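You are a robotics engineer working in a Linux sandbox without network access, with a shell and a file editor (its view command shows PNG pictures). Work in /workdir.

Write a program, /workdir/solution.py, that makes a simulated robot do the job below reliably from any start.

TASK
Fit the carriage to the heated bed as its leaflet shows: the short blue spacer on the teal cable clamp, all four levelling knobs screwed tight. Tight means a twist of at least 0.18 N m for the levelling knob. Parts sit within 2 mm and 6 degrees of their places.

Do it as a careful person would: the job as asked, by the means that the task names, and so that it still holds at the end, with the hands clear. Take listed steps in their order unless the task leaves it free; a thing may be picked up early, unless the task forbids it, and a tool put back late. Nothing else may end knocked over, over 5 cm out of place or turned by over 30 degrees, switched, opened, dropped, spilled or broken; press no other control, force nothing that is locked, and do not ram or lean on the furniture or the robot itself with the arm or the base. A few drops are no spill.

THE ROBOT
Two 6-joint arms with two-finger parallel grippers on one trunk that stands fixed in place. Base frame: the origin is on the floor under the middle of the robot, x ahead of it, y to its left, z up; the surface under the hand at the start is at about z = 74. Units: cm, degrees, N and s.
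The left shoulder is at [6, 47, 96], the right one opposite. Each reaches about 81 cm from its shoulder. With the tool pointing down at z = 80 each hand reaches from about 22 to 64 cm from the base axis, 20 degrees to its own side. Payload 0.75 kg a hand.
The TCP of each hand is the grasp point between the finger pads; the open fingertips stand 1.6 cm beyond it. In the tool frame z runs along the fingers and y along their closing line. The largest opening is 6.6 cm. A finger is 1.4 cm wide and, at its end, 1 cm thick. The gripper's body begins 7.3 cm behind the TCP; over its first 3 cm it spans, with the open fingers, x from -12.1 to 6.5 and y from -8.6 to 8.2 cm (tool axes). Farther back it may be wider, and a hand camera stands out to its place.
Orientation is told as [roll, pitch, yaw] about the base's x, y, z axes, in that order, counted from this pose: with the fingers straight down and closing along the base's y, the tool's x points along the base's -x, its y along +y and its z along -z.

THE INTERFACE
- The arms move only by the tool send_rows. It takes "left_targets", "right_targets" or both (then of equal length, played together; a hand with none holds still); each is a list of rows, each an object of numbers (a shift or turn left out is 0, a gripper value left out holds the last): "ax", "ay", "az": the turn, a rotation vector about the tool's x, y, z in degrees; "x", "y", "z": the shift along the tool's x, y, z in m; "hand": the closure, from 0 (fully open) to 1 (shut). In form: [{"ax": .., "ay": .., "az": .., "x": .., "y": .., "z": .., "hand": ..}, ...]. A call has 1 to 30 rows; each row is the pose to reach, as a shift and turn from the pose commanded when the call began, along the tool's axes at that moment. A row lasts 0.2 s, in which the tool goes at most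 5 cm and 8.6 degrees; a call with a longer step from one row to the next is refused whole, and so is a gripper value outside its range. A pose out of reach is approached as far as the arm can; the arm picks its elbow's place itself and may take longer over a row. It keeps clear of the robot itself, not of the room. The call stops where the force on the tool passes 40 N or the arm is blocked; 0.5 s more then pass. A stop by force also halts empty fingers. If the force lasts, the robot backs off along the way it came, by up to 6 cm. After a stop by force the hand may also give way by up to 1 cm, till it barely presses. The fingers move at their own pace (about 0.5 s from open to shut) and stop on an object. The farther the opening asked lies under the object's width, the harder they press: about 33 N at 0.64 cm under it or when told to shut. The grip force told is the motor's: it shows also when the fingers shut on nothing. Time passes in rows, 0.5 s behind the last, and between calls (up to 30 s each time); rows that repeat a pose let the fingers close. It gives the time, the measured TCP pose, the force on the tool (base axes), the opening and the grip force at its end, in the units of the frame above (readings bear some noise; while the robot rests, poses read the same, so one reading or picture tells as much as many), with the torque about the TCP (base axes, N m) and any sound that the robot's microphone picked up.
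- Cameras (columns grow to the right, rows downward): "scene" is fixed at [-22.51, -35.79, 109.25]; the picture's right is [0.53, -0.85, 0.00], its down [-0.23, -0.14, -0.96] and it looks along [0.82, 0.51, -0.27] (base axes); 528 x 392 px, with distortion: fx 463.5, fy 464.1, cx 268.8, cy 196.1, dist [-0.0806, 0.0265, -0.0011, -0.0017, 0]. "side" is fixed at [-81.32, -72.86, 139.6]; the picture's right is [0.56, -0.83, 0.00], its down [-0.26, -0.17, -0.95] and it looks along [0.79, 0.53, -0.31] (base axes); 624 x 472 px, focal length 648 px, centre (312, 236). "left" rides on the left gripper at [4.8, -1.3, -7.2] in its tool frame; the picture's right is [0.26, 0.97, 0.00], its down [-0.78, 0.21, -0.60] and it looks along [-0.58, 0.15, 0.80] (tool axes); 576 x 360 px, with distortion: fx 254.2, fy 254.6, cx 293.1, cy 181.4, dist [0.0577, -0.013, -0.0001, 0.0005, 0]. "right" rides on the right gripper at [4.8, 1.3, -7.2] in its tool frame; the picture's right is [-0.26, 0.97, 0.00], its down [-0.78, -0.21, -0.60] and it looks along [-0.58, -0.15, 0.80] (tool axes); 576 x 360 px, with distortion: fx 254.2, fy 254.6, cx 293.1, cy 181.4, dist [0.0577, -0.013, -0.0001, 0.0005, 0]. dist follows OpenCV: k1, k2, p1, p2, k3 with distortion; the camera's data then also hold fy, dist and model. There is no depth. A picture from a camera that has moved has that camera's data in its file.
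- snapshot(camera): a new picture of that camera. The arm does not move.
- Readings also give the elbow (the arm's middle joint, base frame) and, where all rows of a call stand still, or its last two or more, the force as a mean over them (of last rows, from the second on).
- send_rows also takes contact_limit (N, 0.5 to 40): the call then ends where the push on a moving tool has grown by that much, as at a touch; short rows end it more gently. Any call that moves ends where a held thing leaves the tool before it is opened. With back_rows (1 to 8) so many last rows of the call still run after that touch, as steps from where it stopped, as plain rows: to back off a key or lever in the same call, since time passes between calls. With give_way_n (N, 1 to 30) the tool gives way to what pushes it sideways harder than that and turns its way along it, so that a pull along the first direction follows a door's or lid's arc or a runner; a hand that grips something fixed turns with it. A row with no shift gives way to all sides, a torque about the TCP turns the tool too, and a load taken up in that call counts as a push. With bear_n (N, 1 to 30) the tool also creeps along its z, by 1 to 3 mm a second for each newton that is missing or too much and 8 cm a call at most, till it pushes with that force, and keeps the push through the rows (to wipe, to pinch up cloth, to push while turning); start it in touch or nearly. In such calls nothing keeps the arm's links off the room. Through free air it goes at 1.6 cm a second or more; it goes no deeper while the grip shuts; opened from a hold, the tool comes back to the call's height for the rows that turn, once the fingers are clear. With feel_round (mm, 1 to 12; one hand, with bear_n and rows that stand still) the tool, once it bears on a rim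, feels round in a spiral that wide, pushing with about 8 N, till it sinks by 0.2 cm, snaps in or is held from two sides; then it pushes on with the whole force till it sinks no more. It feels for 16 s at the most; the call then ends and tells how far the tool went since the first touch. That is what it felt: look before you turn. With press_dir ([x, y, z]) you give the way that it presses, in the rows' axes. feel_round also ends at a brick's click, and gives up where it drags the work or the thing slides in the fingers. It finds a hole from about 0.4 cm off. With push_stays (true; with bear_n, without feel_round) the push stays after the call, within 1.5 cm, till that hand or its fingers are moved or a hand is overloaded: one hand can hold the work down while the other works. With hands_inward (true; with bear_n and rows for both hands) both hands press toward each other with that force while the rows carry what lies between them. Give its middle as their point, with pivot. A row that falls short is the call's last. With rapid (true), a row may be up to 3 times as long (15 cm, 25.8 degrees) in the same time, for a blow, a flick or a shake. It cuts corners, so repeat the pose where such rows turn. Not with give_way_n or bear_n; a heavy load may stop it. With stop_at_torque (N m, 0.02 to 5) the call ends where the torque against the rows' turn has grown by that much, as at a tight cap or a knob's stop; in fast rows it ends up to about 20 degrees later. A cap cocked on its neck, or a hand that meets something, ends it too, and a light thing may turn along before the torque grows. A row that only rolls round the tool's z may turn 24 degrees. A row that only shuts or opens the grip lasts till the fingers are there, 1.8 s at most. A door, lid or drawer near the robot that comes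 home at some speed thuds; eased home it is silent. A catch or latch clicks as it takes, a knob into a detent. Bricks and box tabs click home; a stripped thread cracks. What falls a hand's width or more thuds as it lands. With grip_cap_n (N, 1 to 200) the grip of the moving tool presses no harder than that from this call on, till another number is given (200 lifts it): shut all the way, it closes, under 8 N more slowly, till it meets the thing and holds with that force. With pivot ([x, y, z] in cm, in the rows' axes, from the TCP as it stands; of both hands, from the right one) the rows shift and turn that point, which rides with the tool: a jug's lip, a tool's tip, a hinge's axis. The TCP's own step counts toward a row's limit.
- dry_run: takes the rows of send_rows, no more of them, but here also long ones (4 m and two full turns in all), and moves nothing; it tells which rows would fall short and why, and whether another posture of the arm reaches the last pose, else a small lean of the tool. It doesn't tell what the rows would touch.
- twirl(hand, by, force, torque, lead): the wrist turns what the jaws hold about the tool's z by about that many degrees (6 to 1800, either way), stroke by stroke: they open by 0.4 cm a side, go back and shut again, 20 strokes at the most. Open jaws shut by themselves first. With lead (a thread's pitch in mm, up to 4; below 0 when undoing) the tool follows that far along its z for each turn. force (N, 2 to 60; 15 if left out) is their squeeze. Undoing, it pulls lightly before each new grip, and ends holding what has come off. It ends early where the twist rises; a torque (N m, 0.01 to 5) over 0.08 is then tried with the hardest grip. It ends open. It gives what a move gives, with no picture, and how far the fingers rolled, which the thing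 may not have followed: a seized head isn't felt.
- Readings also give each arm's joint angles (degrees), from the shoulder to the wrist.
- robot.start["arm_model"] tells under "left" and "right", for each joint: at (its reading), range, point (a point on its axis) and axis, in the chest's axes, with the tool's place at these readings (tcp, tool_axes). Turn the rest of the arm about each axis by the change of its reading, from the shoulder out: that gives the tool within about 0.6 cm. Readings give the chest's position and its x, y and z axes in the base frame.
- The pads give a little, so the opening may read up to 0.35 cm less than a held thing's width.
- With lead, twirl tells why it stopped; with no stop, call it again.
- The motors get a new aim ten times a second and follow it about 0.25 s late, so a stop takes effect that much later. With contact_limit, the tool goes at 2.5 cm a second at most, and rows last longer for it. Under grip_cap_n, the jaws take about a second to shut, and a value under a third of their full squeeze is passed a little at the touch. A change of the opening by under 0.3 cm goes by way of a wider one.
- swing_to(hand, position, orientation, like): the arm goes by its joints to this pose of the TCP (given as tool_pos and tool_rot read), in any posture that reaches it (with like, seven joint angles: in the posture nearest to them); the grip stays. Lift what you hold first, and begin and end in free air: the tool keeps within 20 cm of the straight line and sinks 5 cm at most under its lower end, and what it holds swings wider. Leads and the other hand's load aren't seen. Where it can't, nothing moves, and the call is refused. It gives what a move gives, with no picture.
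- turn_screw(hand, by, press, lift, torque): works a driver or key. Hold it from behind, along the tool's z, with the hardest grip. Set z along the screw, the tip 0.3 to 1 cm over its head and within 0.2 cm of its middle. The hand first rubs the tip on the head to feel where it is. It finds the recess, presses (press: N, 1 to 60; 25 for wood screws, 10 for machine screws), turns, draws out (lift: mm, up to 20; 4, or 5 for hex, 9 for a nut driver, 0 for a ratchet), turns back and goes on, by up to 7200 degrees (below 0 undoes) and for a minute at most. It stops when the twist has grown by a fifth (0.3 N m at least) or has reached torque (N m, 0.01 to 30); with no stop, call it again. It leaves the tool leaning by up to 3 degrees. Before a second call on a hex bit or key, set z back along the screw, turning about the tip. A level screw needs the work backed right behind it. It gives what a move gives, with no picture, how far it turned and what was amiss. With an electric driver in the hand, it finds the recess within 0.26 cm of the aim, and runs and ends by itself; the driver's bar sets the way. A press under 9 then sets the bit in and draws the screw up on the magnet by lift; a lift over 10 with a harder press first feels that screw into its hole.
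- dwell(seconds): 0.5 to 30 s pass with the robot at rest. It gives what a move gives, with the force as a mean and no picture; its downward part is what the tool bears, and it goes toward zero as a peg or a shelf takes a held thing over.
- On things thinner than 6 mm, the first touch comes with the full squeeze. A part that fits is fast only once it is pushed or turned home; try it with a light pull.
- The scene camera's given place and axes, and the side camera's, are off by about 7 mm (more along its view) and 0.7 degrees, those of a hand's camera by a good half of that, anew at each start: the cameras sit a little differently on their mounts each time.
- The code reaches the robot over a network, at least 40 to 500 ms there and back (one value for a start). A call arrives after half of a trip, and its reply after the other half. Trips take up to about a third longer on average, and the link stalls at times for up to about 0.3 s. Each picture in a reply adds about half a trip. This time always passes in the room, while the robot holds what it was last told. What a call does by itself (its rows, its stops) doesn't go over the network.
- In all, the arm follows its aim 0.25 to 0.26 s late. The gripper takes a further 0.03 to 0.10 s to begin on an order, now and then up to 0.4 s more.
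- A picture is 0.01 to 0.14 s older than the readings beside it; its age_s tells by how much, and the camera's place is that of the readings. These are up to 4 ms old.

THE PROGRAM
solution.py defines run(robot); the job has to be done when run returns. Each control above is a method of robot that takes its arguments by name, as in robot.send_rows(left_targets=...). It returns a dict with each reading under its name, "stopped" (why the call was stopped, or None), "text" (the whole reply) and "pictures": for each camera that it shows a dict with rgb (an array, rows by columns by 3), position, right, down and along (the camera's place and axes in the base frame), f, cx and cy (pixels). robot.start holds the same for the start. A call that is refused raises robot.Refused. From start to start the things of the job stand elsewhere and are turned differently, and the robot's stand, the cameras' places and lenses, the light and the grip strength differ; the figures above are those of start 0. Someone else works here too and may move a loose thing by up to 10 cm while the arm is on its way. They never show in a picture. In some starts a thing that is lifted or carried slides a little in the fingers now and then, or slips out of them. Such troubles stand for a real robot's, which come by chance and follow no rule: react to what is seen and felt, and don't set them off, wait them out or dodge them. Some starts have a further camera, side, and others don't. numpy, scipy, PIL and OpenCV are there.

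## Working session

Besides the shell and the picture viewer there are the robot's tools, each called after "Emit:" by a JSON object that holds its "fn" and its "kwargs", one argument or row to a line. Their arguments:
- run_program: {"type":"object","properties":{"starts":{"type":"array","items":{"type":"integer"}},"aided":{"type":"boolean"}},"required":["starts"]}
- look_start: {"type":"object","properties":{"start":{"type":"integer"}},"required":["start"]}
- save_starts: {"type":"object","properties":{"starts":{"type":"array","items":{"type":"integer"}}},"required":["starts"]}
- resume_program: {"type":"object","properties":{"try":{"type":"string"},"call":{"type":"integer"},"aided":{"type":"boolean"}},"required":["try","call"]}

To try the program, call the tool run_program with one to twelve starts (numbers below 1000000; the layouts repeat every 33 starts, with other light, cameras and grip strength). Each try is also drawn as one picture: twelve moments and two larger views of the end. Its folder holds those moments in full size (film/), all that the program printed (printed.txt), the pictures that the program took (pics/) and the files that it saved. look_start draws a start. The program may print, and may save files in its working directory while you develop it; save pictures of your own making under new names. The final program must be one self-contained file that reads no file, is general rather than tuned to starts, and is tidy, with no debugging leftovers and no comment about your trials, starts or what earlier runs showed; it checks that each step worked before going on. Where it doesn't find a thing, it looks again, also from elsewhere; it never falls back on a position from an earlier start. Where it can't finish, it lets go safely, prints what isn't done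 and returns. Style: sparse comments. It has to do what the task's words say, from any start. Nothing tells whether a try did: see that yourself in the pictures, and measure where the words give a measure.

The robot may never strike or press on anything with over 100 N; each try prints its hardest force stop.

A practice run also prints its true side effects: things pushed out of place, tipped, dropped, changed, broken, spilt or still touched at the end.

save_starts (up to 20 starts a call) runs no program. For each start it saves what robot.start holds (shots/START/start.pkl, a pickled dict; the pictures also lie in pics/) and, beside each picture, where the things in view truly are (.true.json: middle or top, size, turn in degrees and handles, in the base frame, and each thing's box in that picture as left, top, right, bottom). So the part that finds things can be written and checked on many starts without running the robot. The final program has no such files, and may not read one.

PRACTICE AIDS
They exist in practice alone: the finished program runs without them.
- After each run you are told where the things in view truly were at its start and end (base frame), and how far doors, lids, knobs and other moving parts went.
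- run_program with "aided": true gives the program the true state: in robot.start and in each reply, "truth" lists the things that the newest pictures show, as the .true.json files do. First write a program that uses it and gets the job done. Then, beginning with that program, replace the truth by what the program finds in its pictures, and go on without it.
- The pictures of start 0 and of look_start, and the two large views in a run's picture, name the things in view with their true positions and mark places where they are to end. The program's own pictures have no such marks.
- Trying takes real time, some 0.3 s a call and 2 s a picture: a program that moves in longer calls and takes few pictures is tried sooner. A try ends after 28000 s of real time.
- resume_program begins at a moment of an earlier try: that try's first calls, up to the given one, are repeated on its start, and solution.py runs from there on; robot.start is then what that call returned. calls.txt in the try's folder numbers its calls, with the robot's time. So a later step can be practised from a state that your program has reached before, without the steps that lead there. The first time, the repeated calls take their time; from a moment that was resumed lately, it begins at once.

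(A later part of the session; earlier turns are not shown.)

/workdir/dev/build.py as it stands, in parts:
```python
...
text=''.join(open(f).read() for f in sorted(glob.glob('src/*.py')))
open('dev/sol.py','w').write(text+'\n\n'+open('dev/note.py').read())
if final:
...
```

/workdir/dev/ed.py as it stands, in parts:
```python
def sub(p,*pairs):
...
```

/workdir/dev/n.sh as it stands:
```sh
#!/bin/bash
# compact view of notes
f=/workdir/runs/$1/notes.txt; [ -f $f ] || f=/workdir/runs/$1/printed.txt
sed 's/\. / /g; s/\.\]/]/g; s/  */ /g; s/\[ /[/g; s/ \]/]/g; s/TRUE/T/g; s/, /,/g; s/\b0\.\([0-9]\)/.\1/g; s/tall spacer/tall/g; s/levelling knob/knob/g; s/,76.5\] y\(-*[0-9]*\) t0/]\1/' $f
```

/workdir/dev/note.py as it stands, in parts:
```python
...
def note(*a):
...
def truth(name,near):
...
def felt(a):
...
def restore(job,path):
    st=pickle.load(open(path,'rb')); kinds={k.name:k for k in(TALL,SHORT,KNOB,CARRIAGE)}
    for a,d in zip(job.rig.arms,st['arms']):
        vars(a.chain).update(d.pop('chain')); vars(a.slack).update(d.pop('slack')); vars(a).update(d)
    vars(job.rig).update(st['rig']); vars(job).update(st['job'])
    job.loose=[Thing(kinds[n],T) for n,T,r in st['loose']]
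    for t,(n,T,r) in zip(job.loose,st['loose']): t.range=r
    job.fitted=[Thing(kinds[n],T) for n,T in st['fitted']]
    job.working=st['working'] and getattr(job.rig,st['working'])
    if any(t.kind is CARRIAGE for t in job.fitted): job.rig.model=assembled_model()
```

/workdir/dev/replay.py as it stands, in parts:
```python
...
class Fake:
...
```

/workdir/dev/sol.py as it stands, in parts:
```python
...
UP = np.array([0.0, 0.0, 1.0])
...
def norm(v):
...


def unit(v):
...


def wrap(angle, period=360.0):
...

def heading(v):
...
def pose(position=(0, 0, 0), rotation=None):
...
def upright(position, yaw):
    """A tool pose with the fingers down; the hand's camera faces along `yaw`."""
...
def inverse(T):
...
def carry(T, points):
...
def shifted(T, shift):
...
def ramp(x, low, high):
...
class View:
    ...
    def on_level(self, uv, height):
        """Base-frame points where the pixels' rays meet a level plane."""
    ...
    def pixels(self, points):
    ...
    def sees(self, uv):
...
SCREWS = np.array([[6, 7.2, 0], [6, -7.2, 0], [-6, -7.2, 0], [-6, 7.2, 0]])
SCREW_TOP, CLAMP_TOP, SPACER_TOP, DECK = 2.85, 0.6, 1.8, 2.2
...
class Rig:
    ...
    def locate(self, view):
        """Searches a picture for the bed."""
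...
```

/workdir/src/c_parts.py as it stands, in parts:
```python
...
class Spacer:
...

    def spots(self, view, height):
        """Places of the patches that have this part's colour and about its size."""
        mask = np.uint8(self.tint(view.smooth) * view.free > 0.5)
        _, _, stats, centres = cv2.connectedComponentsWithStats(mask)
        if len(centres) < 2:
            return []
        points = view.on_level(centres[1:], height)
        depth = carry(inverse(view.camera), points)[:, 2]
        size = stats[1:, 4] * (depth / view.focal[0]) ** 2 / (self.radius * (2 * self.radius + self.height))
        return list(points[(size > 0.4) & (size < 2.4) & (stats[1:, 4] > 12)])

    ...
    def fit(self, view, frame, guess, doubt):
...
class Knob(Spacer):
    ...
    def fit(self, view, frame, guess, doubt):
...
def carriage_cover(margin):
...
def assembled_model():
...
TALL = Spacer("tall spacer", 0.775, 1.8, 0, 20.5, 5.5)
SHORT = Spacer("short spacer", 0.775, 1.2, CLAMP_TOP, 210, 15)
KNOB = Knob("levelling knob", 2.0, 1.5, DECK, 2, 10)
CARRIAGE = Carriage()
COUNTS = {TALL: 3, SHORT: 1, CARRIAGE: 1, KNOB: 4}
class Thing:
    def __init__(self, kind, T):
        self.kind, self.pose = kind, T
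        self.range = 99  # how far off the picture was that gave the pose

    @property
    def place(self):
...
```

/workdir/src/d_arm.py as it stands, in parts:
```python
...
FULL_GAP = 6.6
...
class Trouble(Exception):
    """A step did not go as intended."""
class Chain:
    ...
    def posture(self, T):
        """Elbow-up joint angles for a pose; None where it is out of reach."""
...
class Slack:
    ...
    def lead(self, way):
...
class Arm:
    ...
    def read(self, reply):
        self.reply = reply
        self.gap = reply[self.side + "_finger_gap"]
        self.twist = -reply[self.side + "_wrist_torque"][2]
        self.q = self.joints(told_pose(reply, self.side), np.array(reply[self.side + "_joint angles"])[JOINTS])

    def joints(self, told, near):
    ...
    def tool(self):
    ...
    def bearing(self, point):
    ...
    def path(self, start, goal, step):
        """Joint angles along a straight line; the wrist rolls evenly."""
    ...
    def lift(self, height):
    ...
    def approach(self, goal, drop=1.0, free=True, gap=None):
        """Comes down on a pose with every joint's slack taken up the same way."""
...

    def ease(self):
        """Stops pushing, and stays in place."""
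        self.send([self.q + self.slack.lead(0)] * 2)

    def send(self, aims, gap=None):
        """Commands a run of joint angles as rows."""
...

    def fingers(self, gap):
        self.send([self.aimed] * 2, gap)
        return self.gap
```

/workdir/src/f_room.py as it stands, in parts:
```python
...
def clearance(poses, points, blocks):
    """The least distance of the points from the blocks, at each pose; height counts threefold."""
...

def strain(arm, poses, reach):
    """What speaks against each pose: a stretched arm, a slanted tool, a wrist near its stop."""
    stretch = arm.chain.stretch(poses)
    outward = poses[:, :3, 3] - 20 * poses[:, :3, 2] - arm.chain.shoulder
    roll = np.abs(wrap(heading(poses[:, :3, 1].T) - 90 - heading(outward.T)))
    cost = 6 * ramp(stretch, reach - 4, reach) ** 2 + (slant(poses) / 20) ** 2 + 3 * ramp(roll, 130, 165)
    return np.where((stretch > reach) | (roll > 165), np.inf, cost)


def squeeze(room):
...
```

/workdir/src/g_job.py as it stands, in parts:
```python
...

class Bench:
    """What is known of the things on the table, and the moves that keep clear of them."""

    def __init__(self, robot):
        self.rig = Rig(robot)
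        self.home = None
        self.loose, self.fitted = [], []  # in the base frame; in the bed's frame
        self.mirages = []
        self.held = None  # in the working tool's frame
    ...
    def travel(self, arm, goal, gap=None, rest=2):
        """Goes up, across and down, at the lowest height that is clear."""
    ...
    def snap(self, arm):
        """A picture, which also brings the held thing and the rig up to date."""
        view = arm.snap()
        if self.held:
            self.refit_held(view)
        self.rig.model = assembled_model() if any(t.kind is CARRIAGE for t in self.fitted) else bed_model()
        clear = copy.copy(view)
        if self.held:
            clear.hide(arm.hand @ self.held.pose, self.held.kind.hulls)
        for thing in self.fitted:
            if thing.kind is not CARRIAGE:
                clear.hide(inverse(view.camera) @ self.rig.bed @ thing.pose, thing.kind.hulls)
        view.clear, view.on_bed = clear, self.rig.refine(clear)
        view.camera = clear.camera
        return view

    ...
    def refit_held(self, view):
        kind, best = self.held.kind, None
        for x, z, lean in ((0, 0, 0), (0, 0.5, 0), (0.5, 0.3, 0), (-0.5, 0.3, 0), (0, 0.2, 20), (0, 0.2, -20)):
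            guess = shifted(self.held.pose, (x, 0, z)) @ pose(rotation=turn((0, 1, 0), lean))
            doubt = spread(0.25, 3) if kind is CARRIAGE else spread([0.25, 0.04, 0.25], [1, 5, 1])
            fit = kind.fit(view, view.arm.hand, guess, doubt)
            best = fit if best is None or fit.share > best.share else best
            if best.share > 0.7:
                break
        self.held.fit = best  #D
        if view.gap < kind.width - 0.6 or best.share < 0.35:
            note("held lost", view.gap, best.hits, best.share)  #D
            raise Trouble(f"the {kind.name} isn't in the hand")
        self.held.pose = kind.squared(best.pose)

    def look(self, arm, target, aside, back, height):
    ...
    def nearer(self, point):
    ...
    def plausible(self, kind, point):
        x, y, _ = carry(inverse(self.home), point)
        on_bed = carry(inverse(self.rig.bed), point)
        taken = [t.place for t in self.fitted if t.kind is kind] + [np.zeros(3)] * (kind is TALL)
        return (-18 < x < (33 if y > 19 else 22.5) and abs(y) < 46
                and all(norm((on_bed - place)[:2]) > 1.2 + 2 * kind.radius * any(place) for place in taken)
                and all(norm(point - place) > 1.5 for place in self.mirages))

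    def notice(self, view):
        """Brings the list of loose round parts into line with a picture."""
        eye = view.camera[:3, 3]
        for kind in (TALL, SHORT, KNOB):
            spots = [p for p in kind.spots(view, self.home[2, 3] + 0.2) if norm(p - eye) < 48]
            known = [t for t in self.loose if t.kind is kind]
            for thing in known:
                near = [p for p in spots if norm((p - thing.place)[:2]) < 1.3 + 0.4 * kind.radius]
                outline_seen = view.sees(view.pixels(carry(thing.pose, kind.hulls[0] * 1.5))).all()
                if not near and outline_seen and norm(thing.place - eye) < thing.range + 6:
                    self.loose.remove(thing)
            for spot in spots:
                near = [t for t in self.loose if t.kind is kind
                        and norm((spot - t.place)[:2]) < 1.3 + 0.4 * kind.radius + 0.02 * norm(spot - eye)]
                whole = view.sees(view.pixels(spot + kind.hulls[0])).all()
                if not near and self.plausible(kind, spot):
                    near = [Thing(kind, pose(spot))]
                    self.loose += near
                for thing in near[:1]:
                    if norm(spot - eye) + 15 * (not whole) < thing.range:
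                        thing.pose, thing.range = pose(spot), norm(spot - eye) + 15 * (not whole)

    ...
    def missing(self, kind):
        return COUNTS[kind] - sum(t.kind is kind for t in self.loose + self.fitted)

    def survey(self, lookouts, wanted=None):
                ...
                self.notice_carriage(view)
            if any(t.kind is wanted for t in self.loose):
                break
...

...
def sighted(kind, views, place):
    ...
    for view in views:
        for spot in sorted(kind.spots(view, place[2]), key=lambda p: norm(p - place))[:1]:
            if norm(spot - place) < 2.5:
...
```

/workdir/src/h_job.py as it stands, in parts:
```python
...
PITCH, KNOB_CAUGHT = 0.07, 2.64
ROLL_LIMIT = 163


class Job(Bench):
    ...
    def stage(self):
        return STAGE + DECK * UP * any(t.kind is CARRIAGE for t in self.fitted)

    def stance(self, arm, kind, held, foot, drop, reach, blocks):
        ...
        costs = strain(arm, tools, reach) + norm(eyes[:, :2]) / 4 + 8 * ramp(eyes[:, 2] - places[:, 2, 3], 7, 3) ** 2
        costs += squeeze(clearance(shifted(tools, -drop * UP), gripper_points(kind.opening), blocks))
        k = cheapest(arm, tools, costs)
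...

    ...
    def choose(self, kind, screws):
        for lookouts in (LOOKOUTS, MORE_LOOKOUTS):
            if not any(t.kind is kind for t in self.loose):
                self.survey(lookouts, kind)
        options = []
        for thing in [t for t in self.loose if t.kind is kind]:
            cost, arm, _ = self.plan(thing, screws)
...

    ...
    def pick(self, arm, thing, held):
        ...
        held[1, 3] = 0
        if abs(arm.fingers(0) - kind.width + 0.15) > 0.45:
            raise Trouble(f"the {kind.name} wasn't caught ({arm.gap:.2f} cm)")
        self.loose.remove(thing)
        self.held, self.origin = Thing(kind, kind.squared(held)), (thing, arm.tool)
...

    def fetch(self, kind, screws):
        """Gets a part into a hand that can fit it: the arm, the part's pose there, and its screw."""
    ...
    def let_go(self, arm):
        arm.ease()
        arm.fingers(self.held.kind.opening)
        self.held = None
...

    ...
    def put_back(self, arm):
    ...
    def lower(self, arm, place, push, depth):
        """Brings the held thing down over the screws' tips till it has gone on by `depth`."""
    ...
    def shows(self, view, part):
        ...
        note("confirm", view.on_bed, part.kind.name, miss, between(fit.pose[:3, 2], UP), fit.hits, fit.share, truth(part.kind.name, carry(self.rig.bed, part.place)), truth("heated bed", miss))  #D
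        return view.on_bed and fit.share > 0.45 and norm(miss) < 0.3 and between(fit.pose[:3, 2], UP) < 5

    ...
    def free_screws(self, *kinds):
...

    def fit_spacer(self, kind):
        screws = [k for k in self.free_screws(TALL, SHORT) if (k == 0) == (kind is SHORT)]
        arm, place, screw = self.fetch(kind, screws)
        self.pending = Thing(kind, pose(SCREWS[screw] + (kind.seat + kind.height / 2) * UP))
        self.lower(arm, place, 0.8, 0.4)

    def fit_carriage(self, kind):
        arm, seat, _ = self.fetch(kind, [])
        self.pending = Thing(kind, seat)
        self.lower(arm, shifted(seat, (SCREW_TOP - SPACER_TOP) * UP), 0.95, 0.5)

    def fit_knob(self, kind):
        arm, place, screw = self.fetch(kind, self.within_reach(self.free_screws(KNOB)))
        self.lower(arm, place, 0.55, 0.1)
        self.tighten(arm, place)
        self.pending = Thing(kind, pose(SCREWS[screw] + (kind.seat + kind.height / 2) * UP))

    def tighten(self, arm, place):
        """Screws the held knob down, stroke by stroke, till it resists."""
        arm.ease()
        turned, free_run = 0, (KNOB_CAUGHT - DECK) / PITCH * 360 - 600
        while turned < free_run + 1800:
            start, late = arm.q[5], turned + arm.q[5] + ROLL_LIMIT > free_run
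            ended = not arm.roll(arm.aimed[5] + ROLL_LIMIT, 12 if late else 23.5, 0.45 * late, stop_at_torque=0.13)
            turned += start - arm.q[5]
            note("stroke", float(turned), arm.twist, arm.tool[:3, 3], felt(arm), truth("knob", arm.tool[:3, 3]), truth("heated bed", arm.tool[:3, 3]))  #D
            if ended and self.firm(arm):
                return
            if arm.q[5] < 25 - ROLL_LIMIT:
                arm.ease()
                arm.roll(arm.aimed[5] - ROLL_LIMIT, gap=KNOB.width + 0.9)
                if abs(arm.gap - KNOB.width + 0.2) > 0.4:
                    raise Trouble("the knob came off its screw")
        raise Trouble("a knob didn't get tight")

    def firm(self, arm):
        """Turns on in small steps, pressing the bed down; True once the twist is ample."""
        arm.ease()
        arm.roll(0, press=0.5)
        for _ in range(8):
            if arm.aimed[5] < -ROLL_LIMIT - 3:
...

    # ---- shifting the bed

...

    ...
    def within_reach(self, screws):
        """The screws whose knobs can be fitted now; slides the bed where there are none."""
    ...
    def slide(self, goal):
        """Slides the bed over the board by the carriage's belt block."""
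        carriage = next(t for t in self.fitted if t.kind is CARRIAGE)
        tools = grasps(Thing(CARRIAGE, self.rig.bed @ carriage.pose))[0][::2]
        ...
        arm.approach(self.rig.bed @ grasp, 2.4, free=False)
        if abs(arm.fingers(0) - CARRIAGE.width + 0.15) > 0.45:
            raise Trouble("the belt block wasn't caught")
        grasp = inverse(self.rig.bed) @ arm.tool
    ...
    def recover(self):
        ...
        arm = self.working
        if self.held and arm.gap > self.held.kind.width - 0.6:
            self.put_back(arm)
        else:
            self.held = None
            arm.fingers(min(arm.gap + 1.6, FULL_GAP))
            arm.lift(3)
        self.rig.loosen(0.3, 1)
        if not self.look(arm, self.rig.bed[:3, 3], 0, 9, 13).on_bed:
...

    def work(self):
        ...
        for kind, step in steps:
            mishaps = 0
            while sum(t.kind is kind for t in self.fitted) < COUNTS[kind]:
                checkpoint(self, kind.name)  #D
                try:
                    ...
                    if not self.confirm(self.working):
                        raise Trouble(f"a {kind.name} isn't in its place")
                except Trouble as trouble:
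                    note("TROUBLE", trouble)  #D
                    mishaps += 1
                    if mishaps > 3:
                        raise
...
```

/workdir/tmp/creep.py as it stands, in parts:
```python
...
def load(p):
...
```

```bash
cd /workdir; bash dev/n.sh 019_start7 | cut -c1-250 | head -90
```

```text
 217 414 CHECKPOINT carriage
 224 430 inspect carriage <[39.4 -21.43 77.15] z[0 -.01 1] y169> [.94] T [39.2,-21.1,76.9] y-101 t0
 224 430 plan carriage 3.08 right <[.39 0 1.16] z[.34 -0 -.94] y90>
 227 438 hover carriage [-.04 -.08 -.14] 155 .97 lean -20.00 right
 228 442 at [-.09 .08 -.01] F[1.6,.1,2.9] T[-.16,.14,-.04] gap6.18 
 231 446 picked <[.48 0 1.18] z[.34 0 -.94] y90> <[.51 .05 1.19] z[.34 0 -.94] y90> 104 .95 F[-1.1,.1,-6.6] T[.15,-.19,.05] gap4.35 
 231 446 destination 2.06 <[0 0 3.1] z[0 0 1] y0> 0
 236 456 offset [-.07 .15 .58] .23 [.88 .42 .28 .74] held [.52 .04 1.17] -18.09 108 1.00 bed 81 .92 F [-.2 -.8 3.8] T [41.8,1.1,79.7] y91 t2 T [42.2,1.0]-89
 238 460 offset [-.08 -.14 .14] .18 [.06 .12 .21 .15] held [.53 .04 1.17] -17.92 108 1.00 bed 74 .91 F [1.9 1.7 1.5] T [41.8,.8,79.3] y91 t0 T [42.2,1.0]-89
 240 463 offset [-.06 -.16 .14] .20 [.06 .16 .23 .13] held [.52 .04 1.17] -17.90 108 1.00 bed 71 .89 F [-1.1 -1.8 1.7] T [41.8,.8,79.3] y90 t0 T [42.2,1.0]-89
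 242 467 offset [-.11 -.12 .28] .21 [.23 .28 .32 .28] held [.53 .04 1.17] -17.93 108 1.00 bed 75 .91 F [.2 -1.3 1.5] T [41.8,.9,79.4] y90 t0 T [42.2,1.0]-89
 244 470 offset [.06 -0 .33] .07 [.36 .36 .31 .31] held [.53 .04 1.17] -17.95 108 1.00 bed 76 .89 F [2.5 1.6 1.5] T [41.9,1.0,79.5] y91 t0 T [42.2,1.0]-89
 246 473 offset [.01 -.05 -.96] .06 [-.97 -.95 -.95 -.97] held [.52 .04 1.17] -18.00 108 1.00 bed 85 .92 F [-7.6 -9.5 3.6] T [41.8,.9,78.2] y91 t0 T [42.2,1.0]-89
 250 477 confirm True carriage [.01 -.01 .07] .25 160 .99 T [41.8,.9,78.2] y91 t0 T [42.2,1.0]-89
 250 477 CHECKPOINT knob
 256 492 inspect knob <[37.93 23.61 75.47] z[0 0 1] y-4> [1 1 1 1 1] T [37.8,23.9,75.5] y-111 t0
 256 492 plan knob 1.69 left <[-0 -0 1.22] z[0 0 -1] y60>
 259 499 hover knob [-.03 .04 .02] 103 .99 lean -.00 left
 260 503 at [-.04 .05 -.03] F[2.5,-.6,3.0] T[.12,.2,-.02] gap5.57 
 263 506 picked <[.03 0 1.25] z[0 0 -1] y60> <[-.05 .02 1.26] z[.03 0 -1] y180> 65 .88 F[-1.3,-.1,-6.5] T[-.15,-.13,.01] gap3.73 
 263 506 destination 1.69 <[-6 7.2 3.6] z[0 0 1] y70> 3
 268 518 offset [.12 .01 .27] .12 held [.02 .01 1.16] -.23 68 .93 bed 107 .82 F [1.5 -2.2 2.9] T [35.8,8.1,79.2] y80 t0 T [42.2,1.0]-89
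 270 522 offset [-.01 .11 .33] .11 held [-.02 0 1.21] -.81 67 .91 bed 112 .85 F [1.6 -1.4 2.7] T [35.7,8.1,79.3] y80 t0 T [42.2,1.0]-89
 272 524 offset [-.01 .01 -.22] .01 held [.03 0 1.15] .20 71 .97 bed 92 .77 F [-1 1 7.9] T [35.7,8.1,78.7] y80 t0 T [42.2,1.0]-89
 274 529 stroke 285.01 -.05 [35.78 7.85 79.81] F[1.5,-.2,-2.1] T[-.36,.06,.05] gap3.73 T [35.7,8.2,78.7] y155 t0 T [42.2,1.1]-90
 277 539 stroke 609.67 -.03 [35.89 7.83 79.87] F[3.1,-2.9,.3] T[-.09,-.06,.03] gap3.68 T [35.7,8.2,78.6] y-170 t0 T [42.2,1.1]-90
 280 549 stroke 935.08 -.01 [35.96 7.84 79.94] F[.7,-1.5,-.1] T[-.11,.07,.01] gap3.71 T [35.8,8.2,78.5] y-136 t0 T [42.3,1.0]-90
 283 559 stroke 1260.32 -.04 [35.96 7.84 80] F[.5,.1,-.2] T[-.11,.18,.04] gap3.76 T [35.9,8.2,78.5] y-103 t0 T [42.3,1.0]-90
 286 569 stroke 1585.35 -.05 [35.96 7.78 79.99] F[4.7,-6.0,.4] T[-.12,.31,.05] gap3.76 T [35.8,8.2,78.4] y-68 t0 T [42.3,1.0]-90
 289 582 stroke 1910.50 -.03 [35.98 7.74 79.96] F[.1,.0,1.5] T[-.12,.33,.03] gap3.76 T [35.9,8.1,78.3] y-33 t0 T [42.3,1.0]-90
 292 594 STOPPED F[.0,-1.8,2.2] T[-.05,.06,-.13] gap3.76 ['stopped in row 25 (left hand): the torque grew by the amount asked; the commanded pose is now t']
 292 594 stroke 2178.97 .13 [36.04 7.79 79.89] F[.0,-1.8,2.2] T[-.05,.06,-.13] gap3.76 ['stopped in row 25 (left hand): the torque grew by the amount asked; the commanded pose is now t'] T [35.9,8.1,78.2] y59 t0 T [42.3,.9]-90
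 295 597 firm -.23 -108.64 -110.75 F[-1.8,1.8,3.4] T[.0,.0,.23] gap3.76 T [35.9,8.1,78.2] y57 t0 T [42.4,.9]-90
 296 598 firm -.16 -113.89 -115.75 F[.5,.5,1.6] T[.21,.16,.16] gap3.73 T [35.9,8.1,78.2] y54 t0 T [42.4,.9]-90
 297 599 firm -.26 -118.42 -120.76 F[.2,.1,1.6] T[.21,.15,.26] gap3.71 T [35.9,8.1,78.2] y53 t0 T [42.4,.9]-90
 298 600 firm -.34 -123.55 -125.76 F[-.2,.3,1.7] T[.18,.16,.34] gap3.70 T [35.9,8.1,78.2] y48 t0 T [42.4,.9]-90
 299 601 firm -.37 -128.08 -130.76 F[3.2,-3.9,3.9] T[.2,.24,.37] gap3.70 T [35.9,8.1,78.2] y44 t0 T [42.4,.9]-90
 300 602 firm -.38 -133.09 -135.76 F[3.3,-4.1,4.6] T[.2,.15,.38] gap3.70 T [35.9,8.1,78.2] y40 t0 T [42.4,.9]-90
 301 603 firm -.40 -138.09 -140.77 F[3.8,-3.9,5.1] T[.26,.13,.4] gap3.70 T [35.9,8.1,78.2] y35 t0 T [42.4,.9]-90
 302 604 firm -.45 -142.80 -145.77 F[2.5,-3.6,5.2] T[.23,.11,.45] gap3.70 T [35.9,8.1,78.2] y31 t0 T [42.4,.9]-90
 306 614 STOPPED F[1.7,-2.8,.8] T[-.01,.04,-.45] gap3.70 ['stopped in row 4 (left hand): the torque grew by the amount asked; the commanded pose is now th']
 306 614 stroke 2187.23 .45 [36.02 7.56 79.9] F[1.7,-2.8,.8] T[-.01,.04,-.45] gap3.70 ['stopped in row 4 (left hand): the torque grew by the amount asked; the commanded pose is now th'] T [35.9,8.1,78.2] y29 t0 T [42.3,.9]-90
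 309 617 firm -.39 154.17 150.53 F[.1,.8,.7] T[.2,.1,.39] gap3.70 T [35.9,8.1,78.2] y29 t0 T [42.4,.9]-90
 310 618 firm -.50 149.32 145.53 F[3.3,-3.8,2.7] T[.27,.19,.5] gap3.71 T [35.9,8.1,78.2] y25 t0 T [42.4,.9]-90
 311 618 firm -.57 144.65 140.52 F[2.6,-3.5,4.2] T[.21,.3,.57] gap3.71 T [35.9,8.1,78.2] y21 t0 T [42.4,.9]-90
 312 620 firm -.58 140.06 135.52 F[2.2,-3.0,4.3] T[.19,.33,.58] gap3.72 T [35.9,8.1,78.2] y17 t0 T [42.4,.9]-90
 313 620 firm -.61 135.07 130.52 F[2.4,-3.5,5.9] T[.3,.3,.61] gap3.72 T [36.0,8.1,78.2] y13 t0 T [42.4,.9]-90
 314 622 firm -.63 130.19 125.52 F[1.5,-3.9,5.8] T[.26,.28,.63] gap3.69 T [36.0,8.1,78.2] y8 t0 T [42.4,.9]-90
 315 622 firm -.60 124.94 120.51 F[2.0,-4.5,4.7] T[.28,.3,.6] gap3.72 T [36.0,8.1,78.2] y6 t0 T [42.4,.9]-90
 316 624 firm -.55 119.38 115.51 F[-3.5,3.5,.3] T[-.18,-.08,.55] gap3.76 T [36.0,8.2,78.2] y5 t0 T [42.4,.9]-90
 318 626 STOPPED F[2.2,-4.8,-.7] T[.06,.17,-.16] gap3.54 ['stopped in row 3 (left hand): the torque grew by the amount asked; the commanded pose is now th']
 318 626 stroke 2188.72 .16 [35.7 6.94 79.94] F[2.2,-4.8,-.7] T[.06,.17,-.16] gap3.54 ['stopped in row 3 (left hand): the torque grew by the amount asked; the commanded pose is now th'] T [36.1,8.3,78.2] y5 t0 T [42.4,1.0]-91
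 321 628 firm -.10 115.06 113.87 F[2.4,-8.0,6.6] T[.34,.28,.1] gap3.42 T [36.1,8.3,78.2] y5 t0 T [42.4,1.0]-91
 322 630 firm -.28 110.78 108.87 F[1.6,-9.2,5.4] T[.28,.26,.28] gap3.38 T [36.1,8.3,78.2] y5 t0 T [42.4,1.0]-91
 323 631 STOPPED F[2.1,-2.0,-.5] T[.15,.1,-.03] gap0.00 ['stopped in row 2 (left hand): the held thing left the tool; the commanded pose is now the measu']
 323 631 firm .03 104.89 104.89 F[2.1,-2.0,-.5] T[.15,.1,-.03] gap0.00 ['stopped in row 2 (left hand): the held thing left the tool; the commanded pose is now the measu'] T [36.8,9.2,78.2] y2 t0 T [42.7,1.6]-94
 324 632 firm -.01 100.23 99.89 F[1.0,-2.6,.2] T[.11,.06,.01] gap0.00 T [36.8,9.2,78.2] y2 t0 T [42.7,1.6]-94
 325 633 firm -.02 94.95 94.89 F[1.0,-2.1,.6] T[.11,.01,.02] gap0.00 T [36.8,9.2,78.2] y2 t0 T [42.7,1.6]-94
 326 634 firm .01 90.47 89.89 F[2.0,-2.6,.8] T[.1,.02,-.01] gap0.00 T [36.8,9.2,78.2] y2 t0 T [42.7,1.6]-94
 327 635 firm -.00 85.01 84.89 F[.7,-2.1,.4] T[.12,.06,.0] gap0.00 T [36.8,9.2,78.2] y2 t0 T [42.7,1.6]-94
 328 636 firm -.04 80.48 79.89 F[-2.7,1.4,.6] T[-.07,-.09,.04] gap0.00 T [36.8,9.2,78.2] y2 t0 T [42.7,1.6]-94
 330 642 stroke 2431.16 -.05 [35.23 6.42 79.73] F[2.4,-3.1,.1] T[.09,.12,.05] gap0.00 T [36.8,9.2,78.2] y2 t0 T [42.8,1.6]-94
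 332 648 TROUBLE the knob came off its screw
 339 663 CHECKPOINT knob
 344 674 TROUBLE the knob is no longer there
 348 679 CHECKPOINT knob
 353 691 TROUBLE the knob is no longer there
 357 696 CHECKPOINT knob
 362 706 TROUBLE the knob is no longer there
 362 706 FAILED Traceback (most recent call last):
 File "solution.py",line 1810,in run
 job.work(); note('DONE'); print('DONE')
 ~~~~~~~~^^
 File "solution.py",line 1738,in work
 step(kind)
 ~~~~^^^^^^
 File "solution.py",line 1614,in fit_knob
 arm,place,screw = self.fetch(kind,self.within_reach(self.free_screws(KNOB)))
 ~~~~~~~~~~^^^^^^^^^^^^^^^^^^^^^^^^^^^^^^^^^^^^^^^^^^^^^^^^^
 File "solution.py",line 1494,in fetch
 self.inspect(arm,thing)
 ~~~~~~~~~~~~^^^^^^^^^^^^
 File "solution.py",line 1348,in inspect
 raise Trouble(f"the {kind.name} is no longer there")
<run_path>.Trouble: the knob is no longer there

 362 706 cpu 16.26
```

View /workdir/runs/019_start7/film.png

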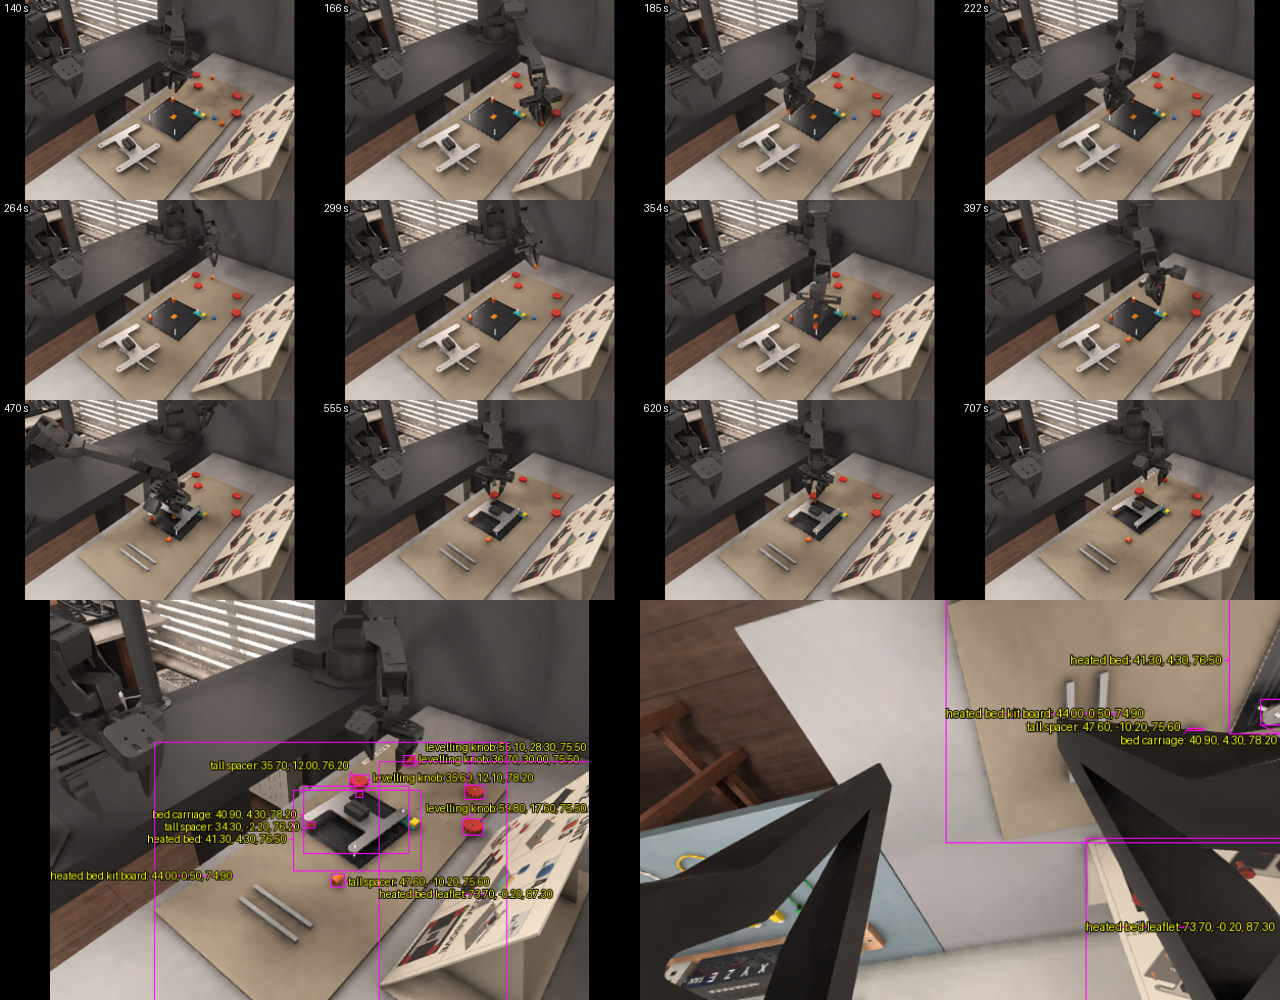

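```bash
cd /workdir; python3 - <<'E'
import sys; sys.path.insert(0,'dev')
from ed import sub
sub('d_arm.py','self.twist = -reply','self.twist = reply','''    def ease(self):
        """Stops pushing, and stays in place."""
        self.send([self.q + self.slack.lead(0)] * 2)
''','''    def ease(self, place=None):
        """Stops pushing: stays where it is, or settles upright on a point."""
        q = self.q
        if place is not None:
            q = self.joints(upright(place, heading(-self.tool[:, 0])), q + self.errors) - self.errors
        self.send([q + self.slack.lead(0)] * 2)
''')
sub('c_parts.py','''    def spots(self, view, height):
        """Places of the patches that have this part's colour and about its size."""
''','''    def spots(self, view, locate):
        """Places of the patches with this part's colour and about its size; `locate` maps pixels to places."""
''','view.on_level(centres[1:], height)','locate(centres[1:])','''        self.range = 99  # how far off the picture was that gave the pose
''','''        self.range = 99  # how far off the picture was that gave the pose
        self.finished = False
''')
sub('g_job.py','''        for kind in (TALL, SHORT, KNOB):
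            spots = [p for p in kind.spots(view, self.home[2, 3] + 0.2) if norm(p - eye) < 48]
            known = [t for t in self.loose if t.kind is kind]
            for thing in known:
                near = [p for p in spots if norm((p - thing.place)[:2]) < 1.3 + 0.4 * kind.radius]
                outline_seen = view.sees(view.pixels(carry(thing.pose, kind.hulls[0] * 1.5))).all()
                if not near and outline_seen and norm(thing.place - eye) < thing.range + 6:
                    self.loose.remove(thing)
            for spot in spots:
                near = [t for t in self.loose if t.kind is kind
                        and norm((spot - t.place)[:2]) < 1.3 + 0.4 * kind.radius + 0.02 * norm(spot - eye)]
''','''
        def agree(spot, thing):
            ray = unit(spot - eye)
            level_miss = (spot + ray * (thing.place[2] - spot[2]) / ray[2] - thing.place)[:2]
            return norm(level_miss) < 1.2 + 0.4 * thing.kind.radius + 0.02 * norm(spot - eye)

        for kind in (k for k in (TALL, SHORT, KNOB) if len(of(k, self.fitted)) < COUNTS[k]):
            spots = [p for p in kind.spots(view, lambda uv: self.resting(view, uv)) if norm(p - eye) < 48]
            for thing in of(kind, self.loose):
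                in_view = view.sees(view.pixels(carry(thing.pose, kind.hulls[0] * 1.5))).all()
                if in_view and norm(thing.place - eye) < thing.range + 6 and not any(agree(p, thing) for p in spots):
                    self.loose.remove(thing)
            for spot in spots:
                near = [t for t in of(kind, self.loose) if agree(spot, t)]
''','''    def notice(self, view):
''','''    def resting(self, view, uv):
        """Where parts seen at these pixels would lie: on the fitted carriage, or else on the board."""
        low, high = (view.on_level(uv, self.rig.bed[2, 3] + z) for z in (0.2, DECK + KNOB.height / 2))
        on_deck = carriage_cover(1.0)(carry(inverse(self.rig.bed), high)[:, :2]) & bool(of(CARRIAGE, self.fitted))
        return np.where(on_deck[:, None], high, low)

    def notice(self, view):
''','kind.spots(view, place[2])','kind.spots(view, lambda uv: view.on_level(uv, place[2]))',
'''        return COUNTS[kind] - sum(t.kind is kind for t in self.loose + self.fitted)''','''        return COUNTS[kind] - len(of(kind, self.loose + self.fitted))''',
'if any(t.kind is wanted for t in self.loose):','if of(wanted, self.loose):',
'assembled_model() if any(t.kind is CARRIAGE for t in self.fitted) else','assembled_model() if of(CARRIAGE, self.fitted) else',
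'[t.place for t in self.fitted if t.kind is kind]','[t.place for t in of(kind, self.fitted)]',
'''class Bench:''','''def of(kind, things):
    return [thing for thing in things if thing.kind is kind]


class Bench:''')
s=open('src/h_job.py').read()
a=s.index('    def fit_spacer'); b=s.index('    # ---- shifting')
s=s[:a]+'''    def fit_spacer(self, kind):
        screws = [k for k in self.free_screws(TALL, SHORT) if (k == 0) == (kind is SHORT)]
        arm, place, screw = self.fetch(kind, screws)
        self.pending = seated(kind, screw)
        self.lower(arm, place, 0.8, 0.4)

    def fit_carriage(self, kind):
        arm, seat, _ = self.fetch(kind, [])
        self.pending = Thing(kind, seat)
        self.lower(arm, shifted(seat, (SCREW_TOP - SPACER_TOP) * UP), 0.95, 0.5)

    def fit_knob(self, kind):
        slack = [t for t in of(KNOB, self.fitted) if not t.tight]
        if slack:
            arm, turned = self.retake(slack[0]), FREE_RUN
        else:
            arm, place, screw = self.fetch(kind, self.within_reach(self.free_screws(KNOB)))
            self.pending, turned = seated(kind, screw), 0
            self.lower(arm, place, 0.55, 0.12)
        self.origin = None
        self.tighten(arm, carry(self.rig.bed, self.pending.place), turned)
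        self.pending.tight = True

    def retake(self, knob):
        """Grips a knob that is on its screw already."""
        self.within_reach([norm(SCREWS - knob.place).argmin()])
        arm = self.nearer(carry(self.rig.bed, knob.place))
        self.look(arm, carry(self.rig.bed, knob.place), 0, 6, 9)
        place = carry(self.rig.bed, knob.place) + 1.5 * UP
        goal = upright(place, arm.bearing(place))
        self.travel(arm, shifted(goal, 3.4 * UP), gap=KNOB.opening)
        arm.approach(goal, 2.4, free=False)
        arm.fingers(0)
        self.fitted.remove(knob)
        self.pending = knob
        return arm

    def tighten(self, arm, seat, turned):
        """Screws the held knob down, stroke by stroke, till it resists."""
        arm.ease()
        while turned < 2 * FREE_RUN + 1200:
            start, late = arm.q[5], turned + arm.q[5] + ROLL_LIMIT > FREE_RUN
            ended = not arm.roll(arm.aimed[5] + ROLL_LIMIT, 12 if late else 23.5, 0.45 * late, stop_at_torque=0.13)
            turned += start - arm.q[5]
            note("stroke", float(turned), arm.twist, arm.tool[:3, 3] - seat, felt(arm), truth("knob", arm.tool[:3, 3]), truth("heated bed", arm.tool[:3, 3]))  #D
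            if ended and self.firm(arm):
                return
            if arm.q[5] < 25 - ROLL_LIMIT:
                arm.ease(seat + (1.25 + max(0, KNOB_CAUGHT - DECK - turned * PITCH / 360)) * UP)
                arm.roll(arm.aimed[5] - ROLL_LIMIT, gap=KNOB.width + 0.9)
            if not arm.holds(KNOB):
                raise Trouble("the knob left the fingers")
        raise Trouble("a knob didn't get tight")

    def firm(self, arm):
        """Turns on in small steps, pressing the bed down; True once the twist is ample."""
        arm.ease()
        arm.roll(0, press=0.5)
        for _ in range(10):
            if arm.aimed[5] < -ROLL_LIMIT - 3 or not arm.roll(5) or not arm.holds(KNOB):
                break
            note("firm", arm.twist, arm.q[5], arm.aimed[5], felt(arm), truth("knob", arm.tool[:3, 3]), truth("heated bed", arm.tool[:3, 3]))  #D
            if arm.twist > AMPLE_TWIST:
                return True
        arm.ease()
        return False

'''+s[b:]
open('src/h_job.py','w').write(s)
sub('c_parts.py','self.finished = False','self.tight = kind is not KNOB')
sub('d_arm.py','''    def fingers(self, gap):
        self.send([self.aimed] * 2, gap)
        return self.gap
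''','''    def fingers(self, gap):
        self.send([self.aimed] * 2, gap)

    def holds(self, kind):
        return abs(self.gap - kind.width + 0.15) < 0.45
''')
sub('g_job.py','view.gap < kind.width - 0.6','not view.arm.holds(kind)')
sub('h_job.py','''ROLL_LIMIT = 163
''','''FREE_RUN = (KNOB_CAUGHT - DECK) / PITCH * 360 - 600  # degrees that a knob surely spins freely
ROLL_LIMIT = 163
AMPLE_TWIST = 0.42  # as read, with the wrist's friction


def seated(kind, screw):
    return Thing(kind, pose(SCREWS[screw] + (kind.seat + kind.height / 2) * UP))
''','''        if abs(arm.fingers(0) - kind.width + 0.15) > 0.45:
''','''        arm.fingers(0)
        if not arm.holds(kind):
''','''        if abs(arm.fingers(0) - CARRIAGE.width + 0.15) > 0.45:
''','''        arm.fingers(0)
        if not arm.holds(CARRIAGE):
''','arm.fingers(self.held.kind.opening)','arm.fingers(min(arm.gap + 1.6, FULL_GAP))',
'''        if self.held and arm.gap > self.held.kind.width - 0.6:
            self.put_back(arm)
        else:
            self.held = None
            arm.fingers(min(arm.gap + 1.6, FULL_GAP))
            arm.lift(3)
''','''        if self.held and self.origin and arm.holds(self.held.kind):
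            self.put_back(arm)
        else:
            self.let_go(arm)
''','''            mishaps = 0
            while sum(t.kind is kind for t in self.fitted) < COUNTS[kind]:
''','''            mishaps = 0
            while sum(t.tight for t in of(kind, self.fitted)) < COUNTS[kind]:
''','''                        raise Trouble(f"a {kind.name} isn't in its place")
''','''                        raise Trouble(f"a {kind.name} isn't in its place")
                    mishaps = 0
''','mishaps > 3','mishaps > 5',
'''        return view.on_bed and fit.share > 0.45 and norm(miss) < 0.3 and''','''        miss[2] -= 0 if part.tight else np.clip(miss[2], 0, KNOB_CAUGHT - DECK)
        return view.on_bed and fit.share > 0.45 and norm(miss) < 0.3 and''',
'STAGE + DECK * UP * any(t.kind is CARRIAGE for t in self.fitted)','STAGE + DECK * UP * len(of(CARRIAGE, self.fitted))',
'if not any(t.kind is kind for t in self.loose):\n','if not of(kind, self.loose):\n                self.mirages = []\n','for thing in [t for t in self.loose if t.kind is kind]:','for thing in of(kind, self.loose):',
'next(t for t in self.fitted if t.kind is CARRIAGE)','of(CARRIAGE, self.fitted)[0]',
'''        costs += squeeze(clearance(shifted(tools''','''        costs += (kind is KNOB and drop > 0) * 3 * ramp(wrist_roll(arm, tools), 0, -120)
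        costs += squeeze(clearance(shifted(tools''')
sub('f_room.py','''def strain(arm, poses, reach):
    """What speaks against each pose: a stretched arm, a slanted tool, a wrist near its stop."""
    stretch = arm.chain.stretch(poses)
    outward = poses[:, :3, 3] - 20 * poses[:, :3, 2] - arm.chain.shoulder
    roll = np.abs(wrap(heading(poses[:, :3, 1].T) - 90 - heading(outward.T)))
''','''def wrist_roll(arm, poses):
    outward = poses[:, :3, 3] - 20 * poses[:, :3, 2] - arm.chain.shoulder
    return wrap(heading(poses[:, :3, 1].T) - 90 - heading(outward.T))


def strain(arm, poses, reach):
    """What speaks against each pose: a stretched arm, a slanted tool, a wrist near its stop."""
    stretch, roll = arm.chain.stretch(poses), np.abs(wrist_roll(arm, poses))
''')
s=open('dev/note.py').read()
s=s.replace("job.fitted=[Thing(kinds[n],T) for n,T in st['fitted']]","job.fitted=[Thing(kinds[n],T) for n,T in st['fitted']]\n    for t in job.fitted: t.tight=True")
open('dev/note.py','w').write(s)
E
python3 dev/build.py dev/main.py; python3 - <<'E'
import sys; sys.path.insert(0,'/workdir/dev')
from replay import *
L=load('/workdir/runs/017_start1'); job=Job(Fake(L[0][2]))
for arm in job.rig.arms:
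  for y in (-90,0,60,130):
    T=upright((36,7,80),y); print(arm.side,y,wrist_roll(arm,T[None]),arm.chain.posture(T))
E
```

```text
1864 lines
left -90 [-36.87] [ 53.14  40.47  79.5   -0.03  60.07 -36.89]
left 0 [53.13] [53.12 40.47 79.5   0.05 60.06 53.05]
left 60 [113.13] [ 53.11  40.44  79.55   0.06  59.99 113.04]
left 130 [-176.87] None
right -90 [-150.96] None
right 0 [-60.96] None
right 60 [-0.96] None
right 130 [69.04] None
```

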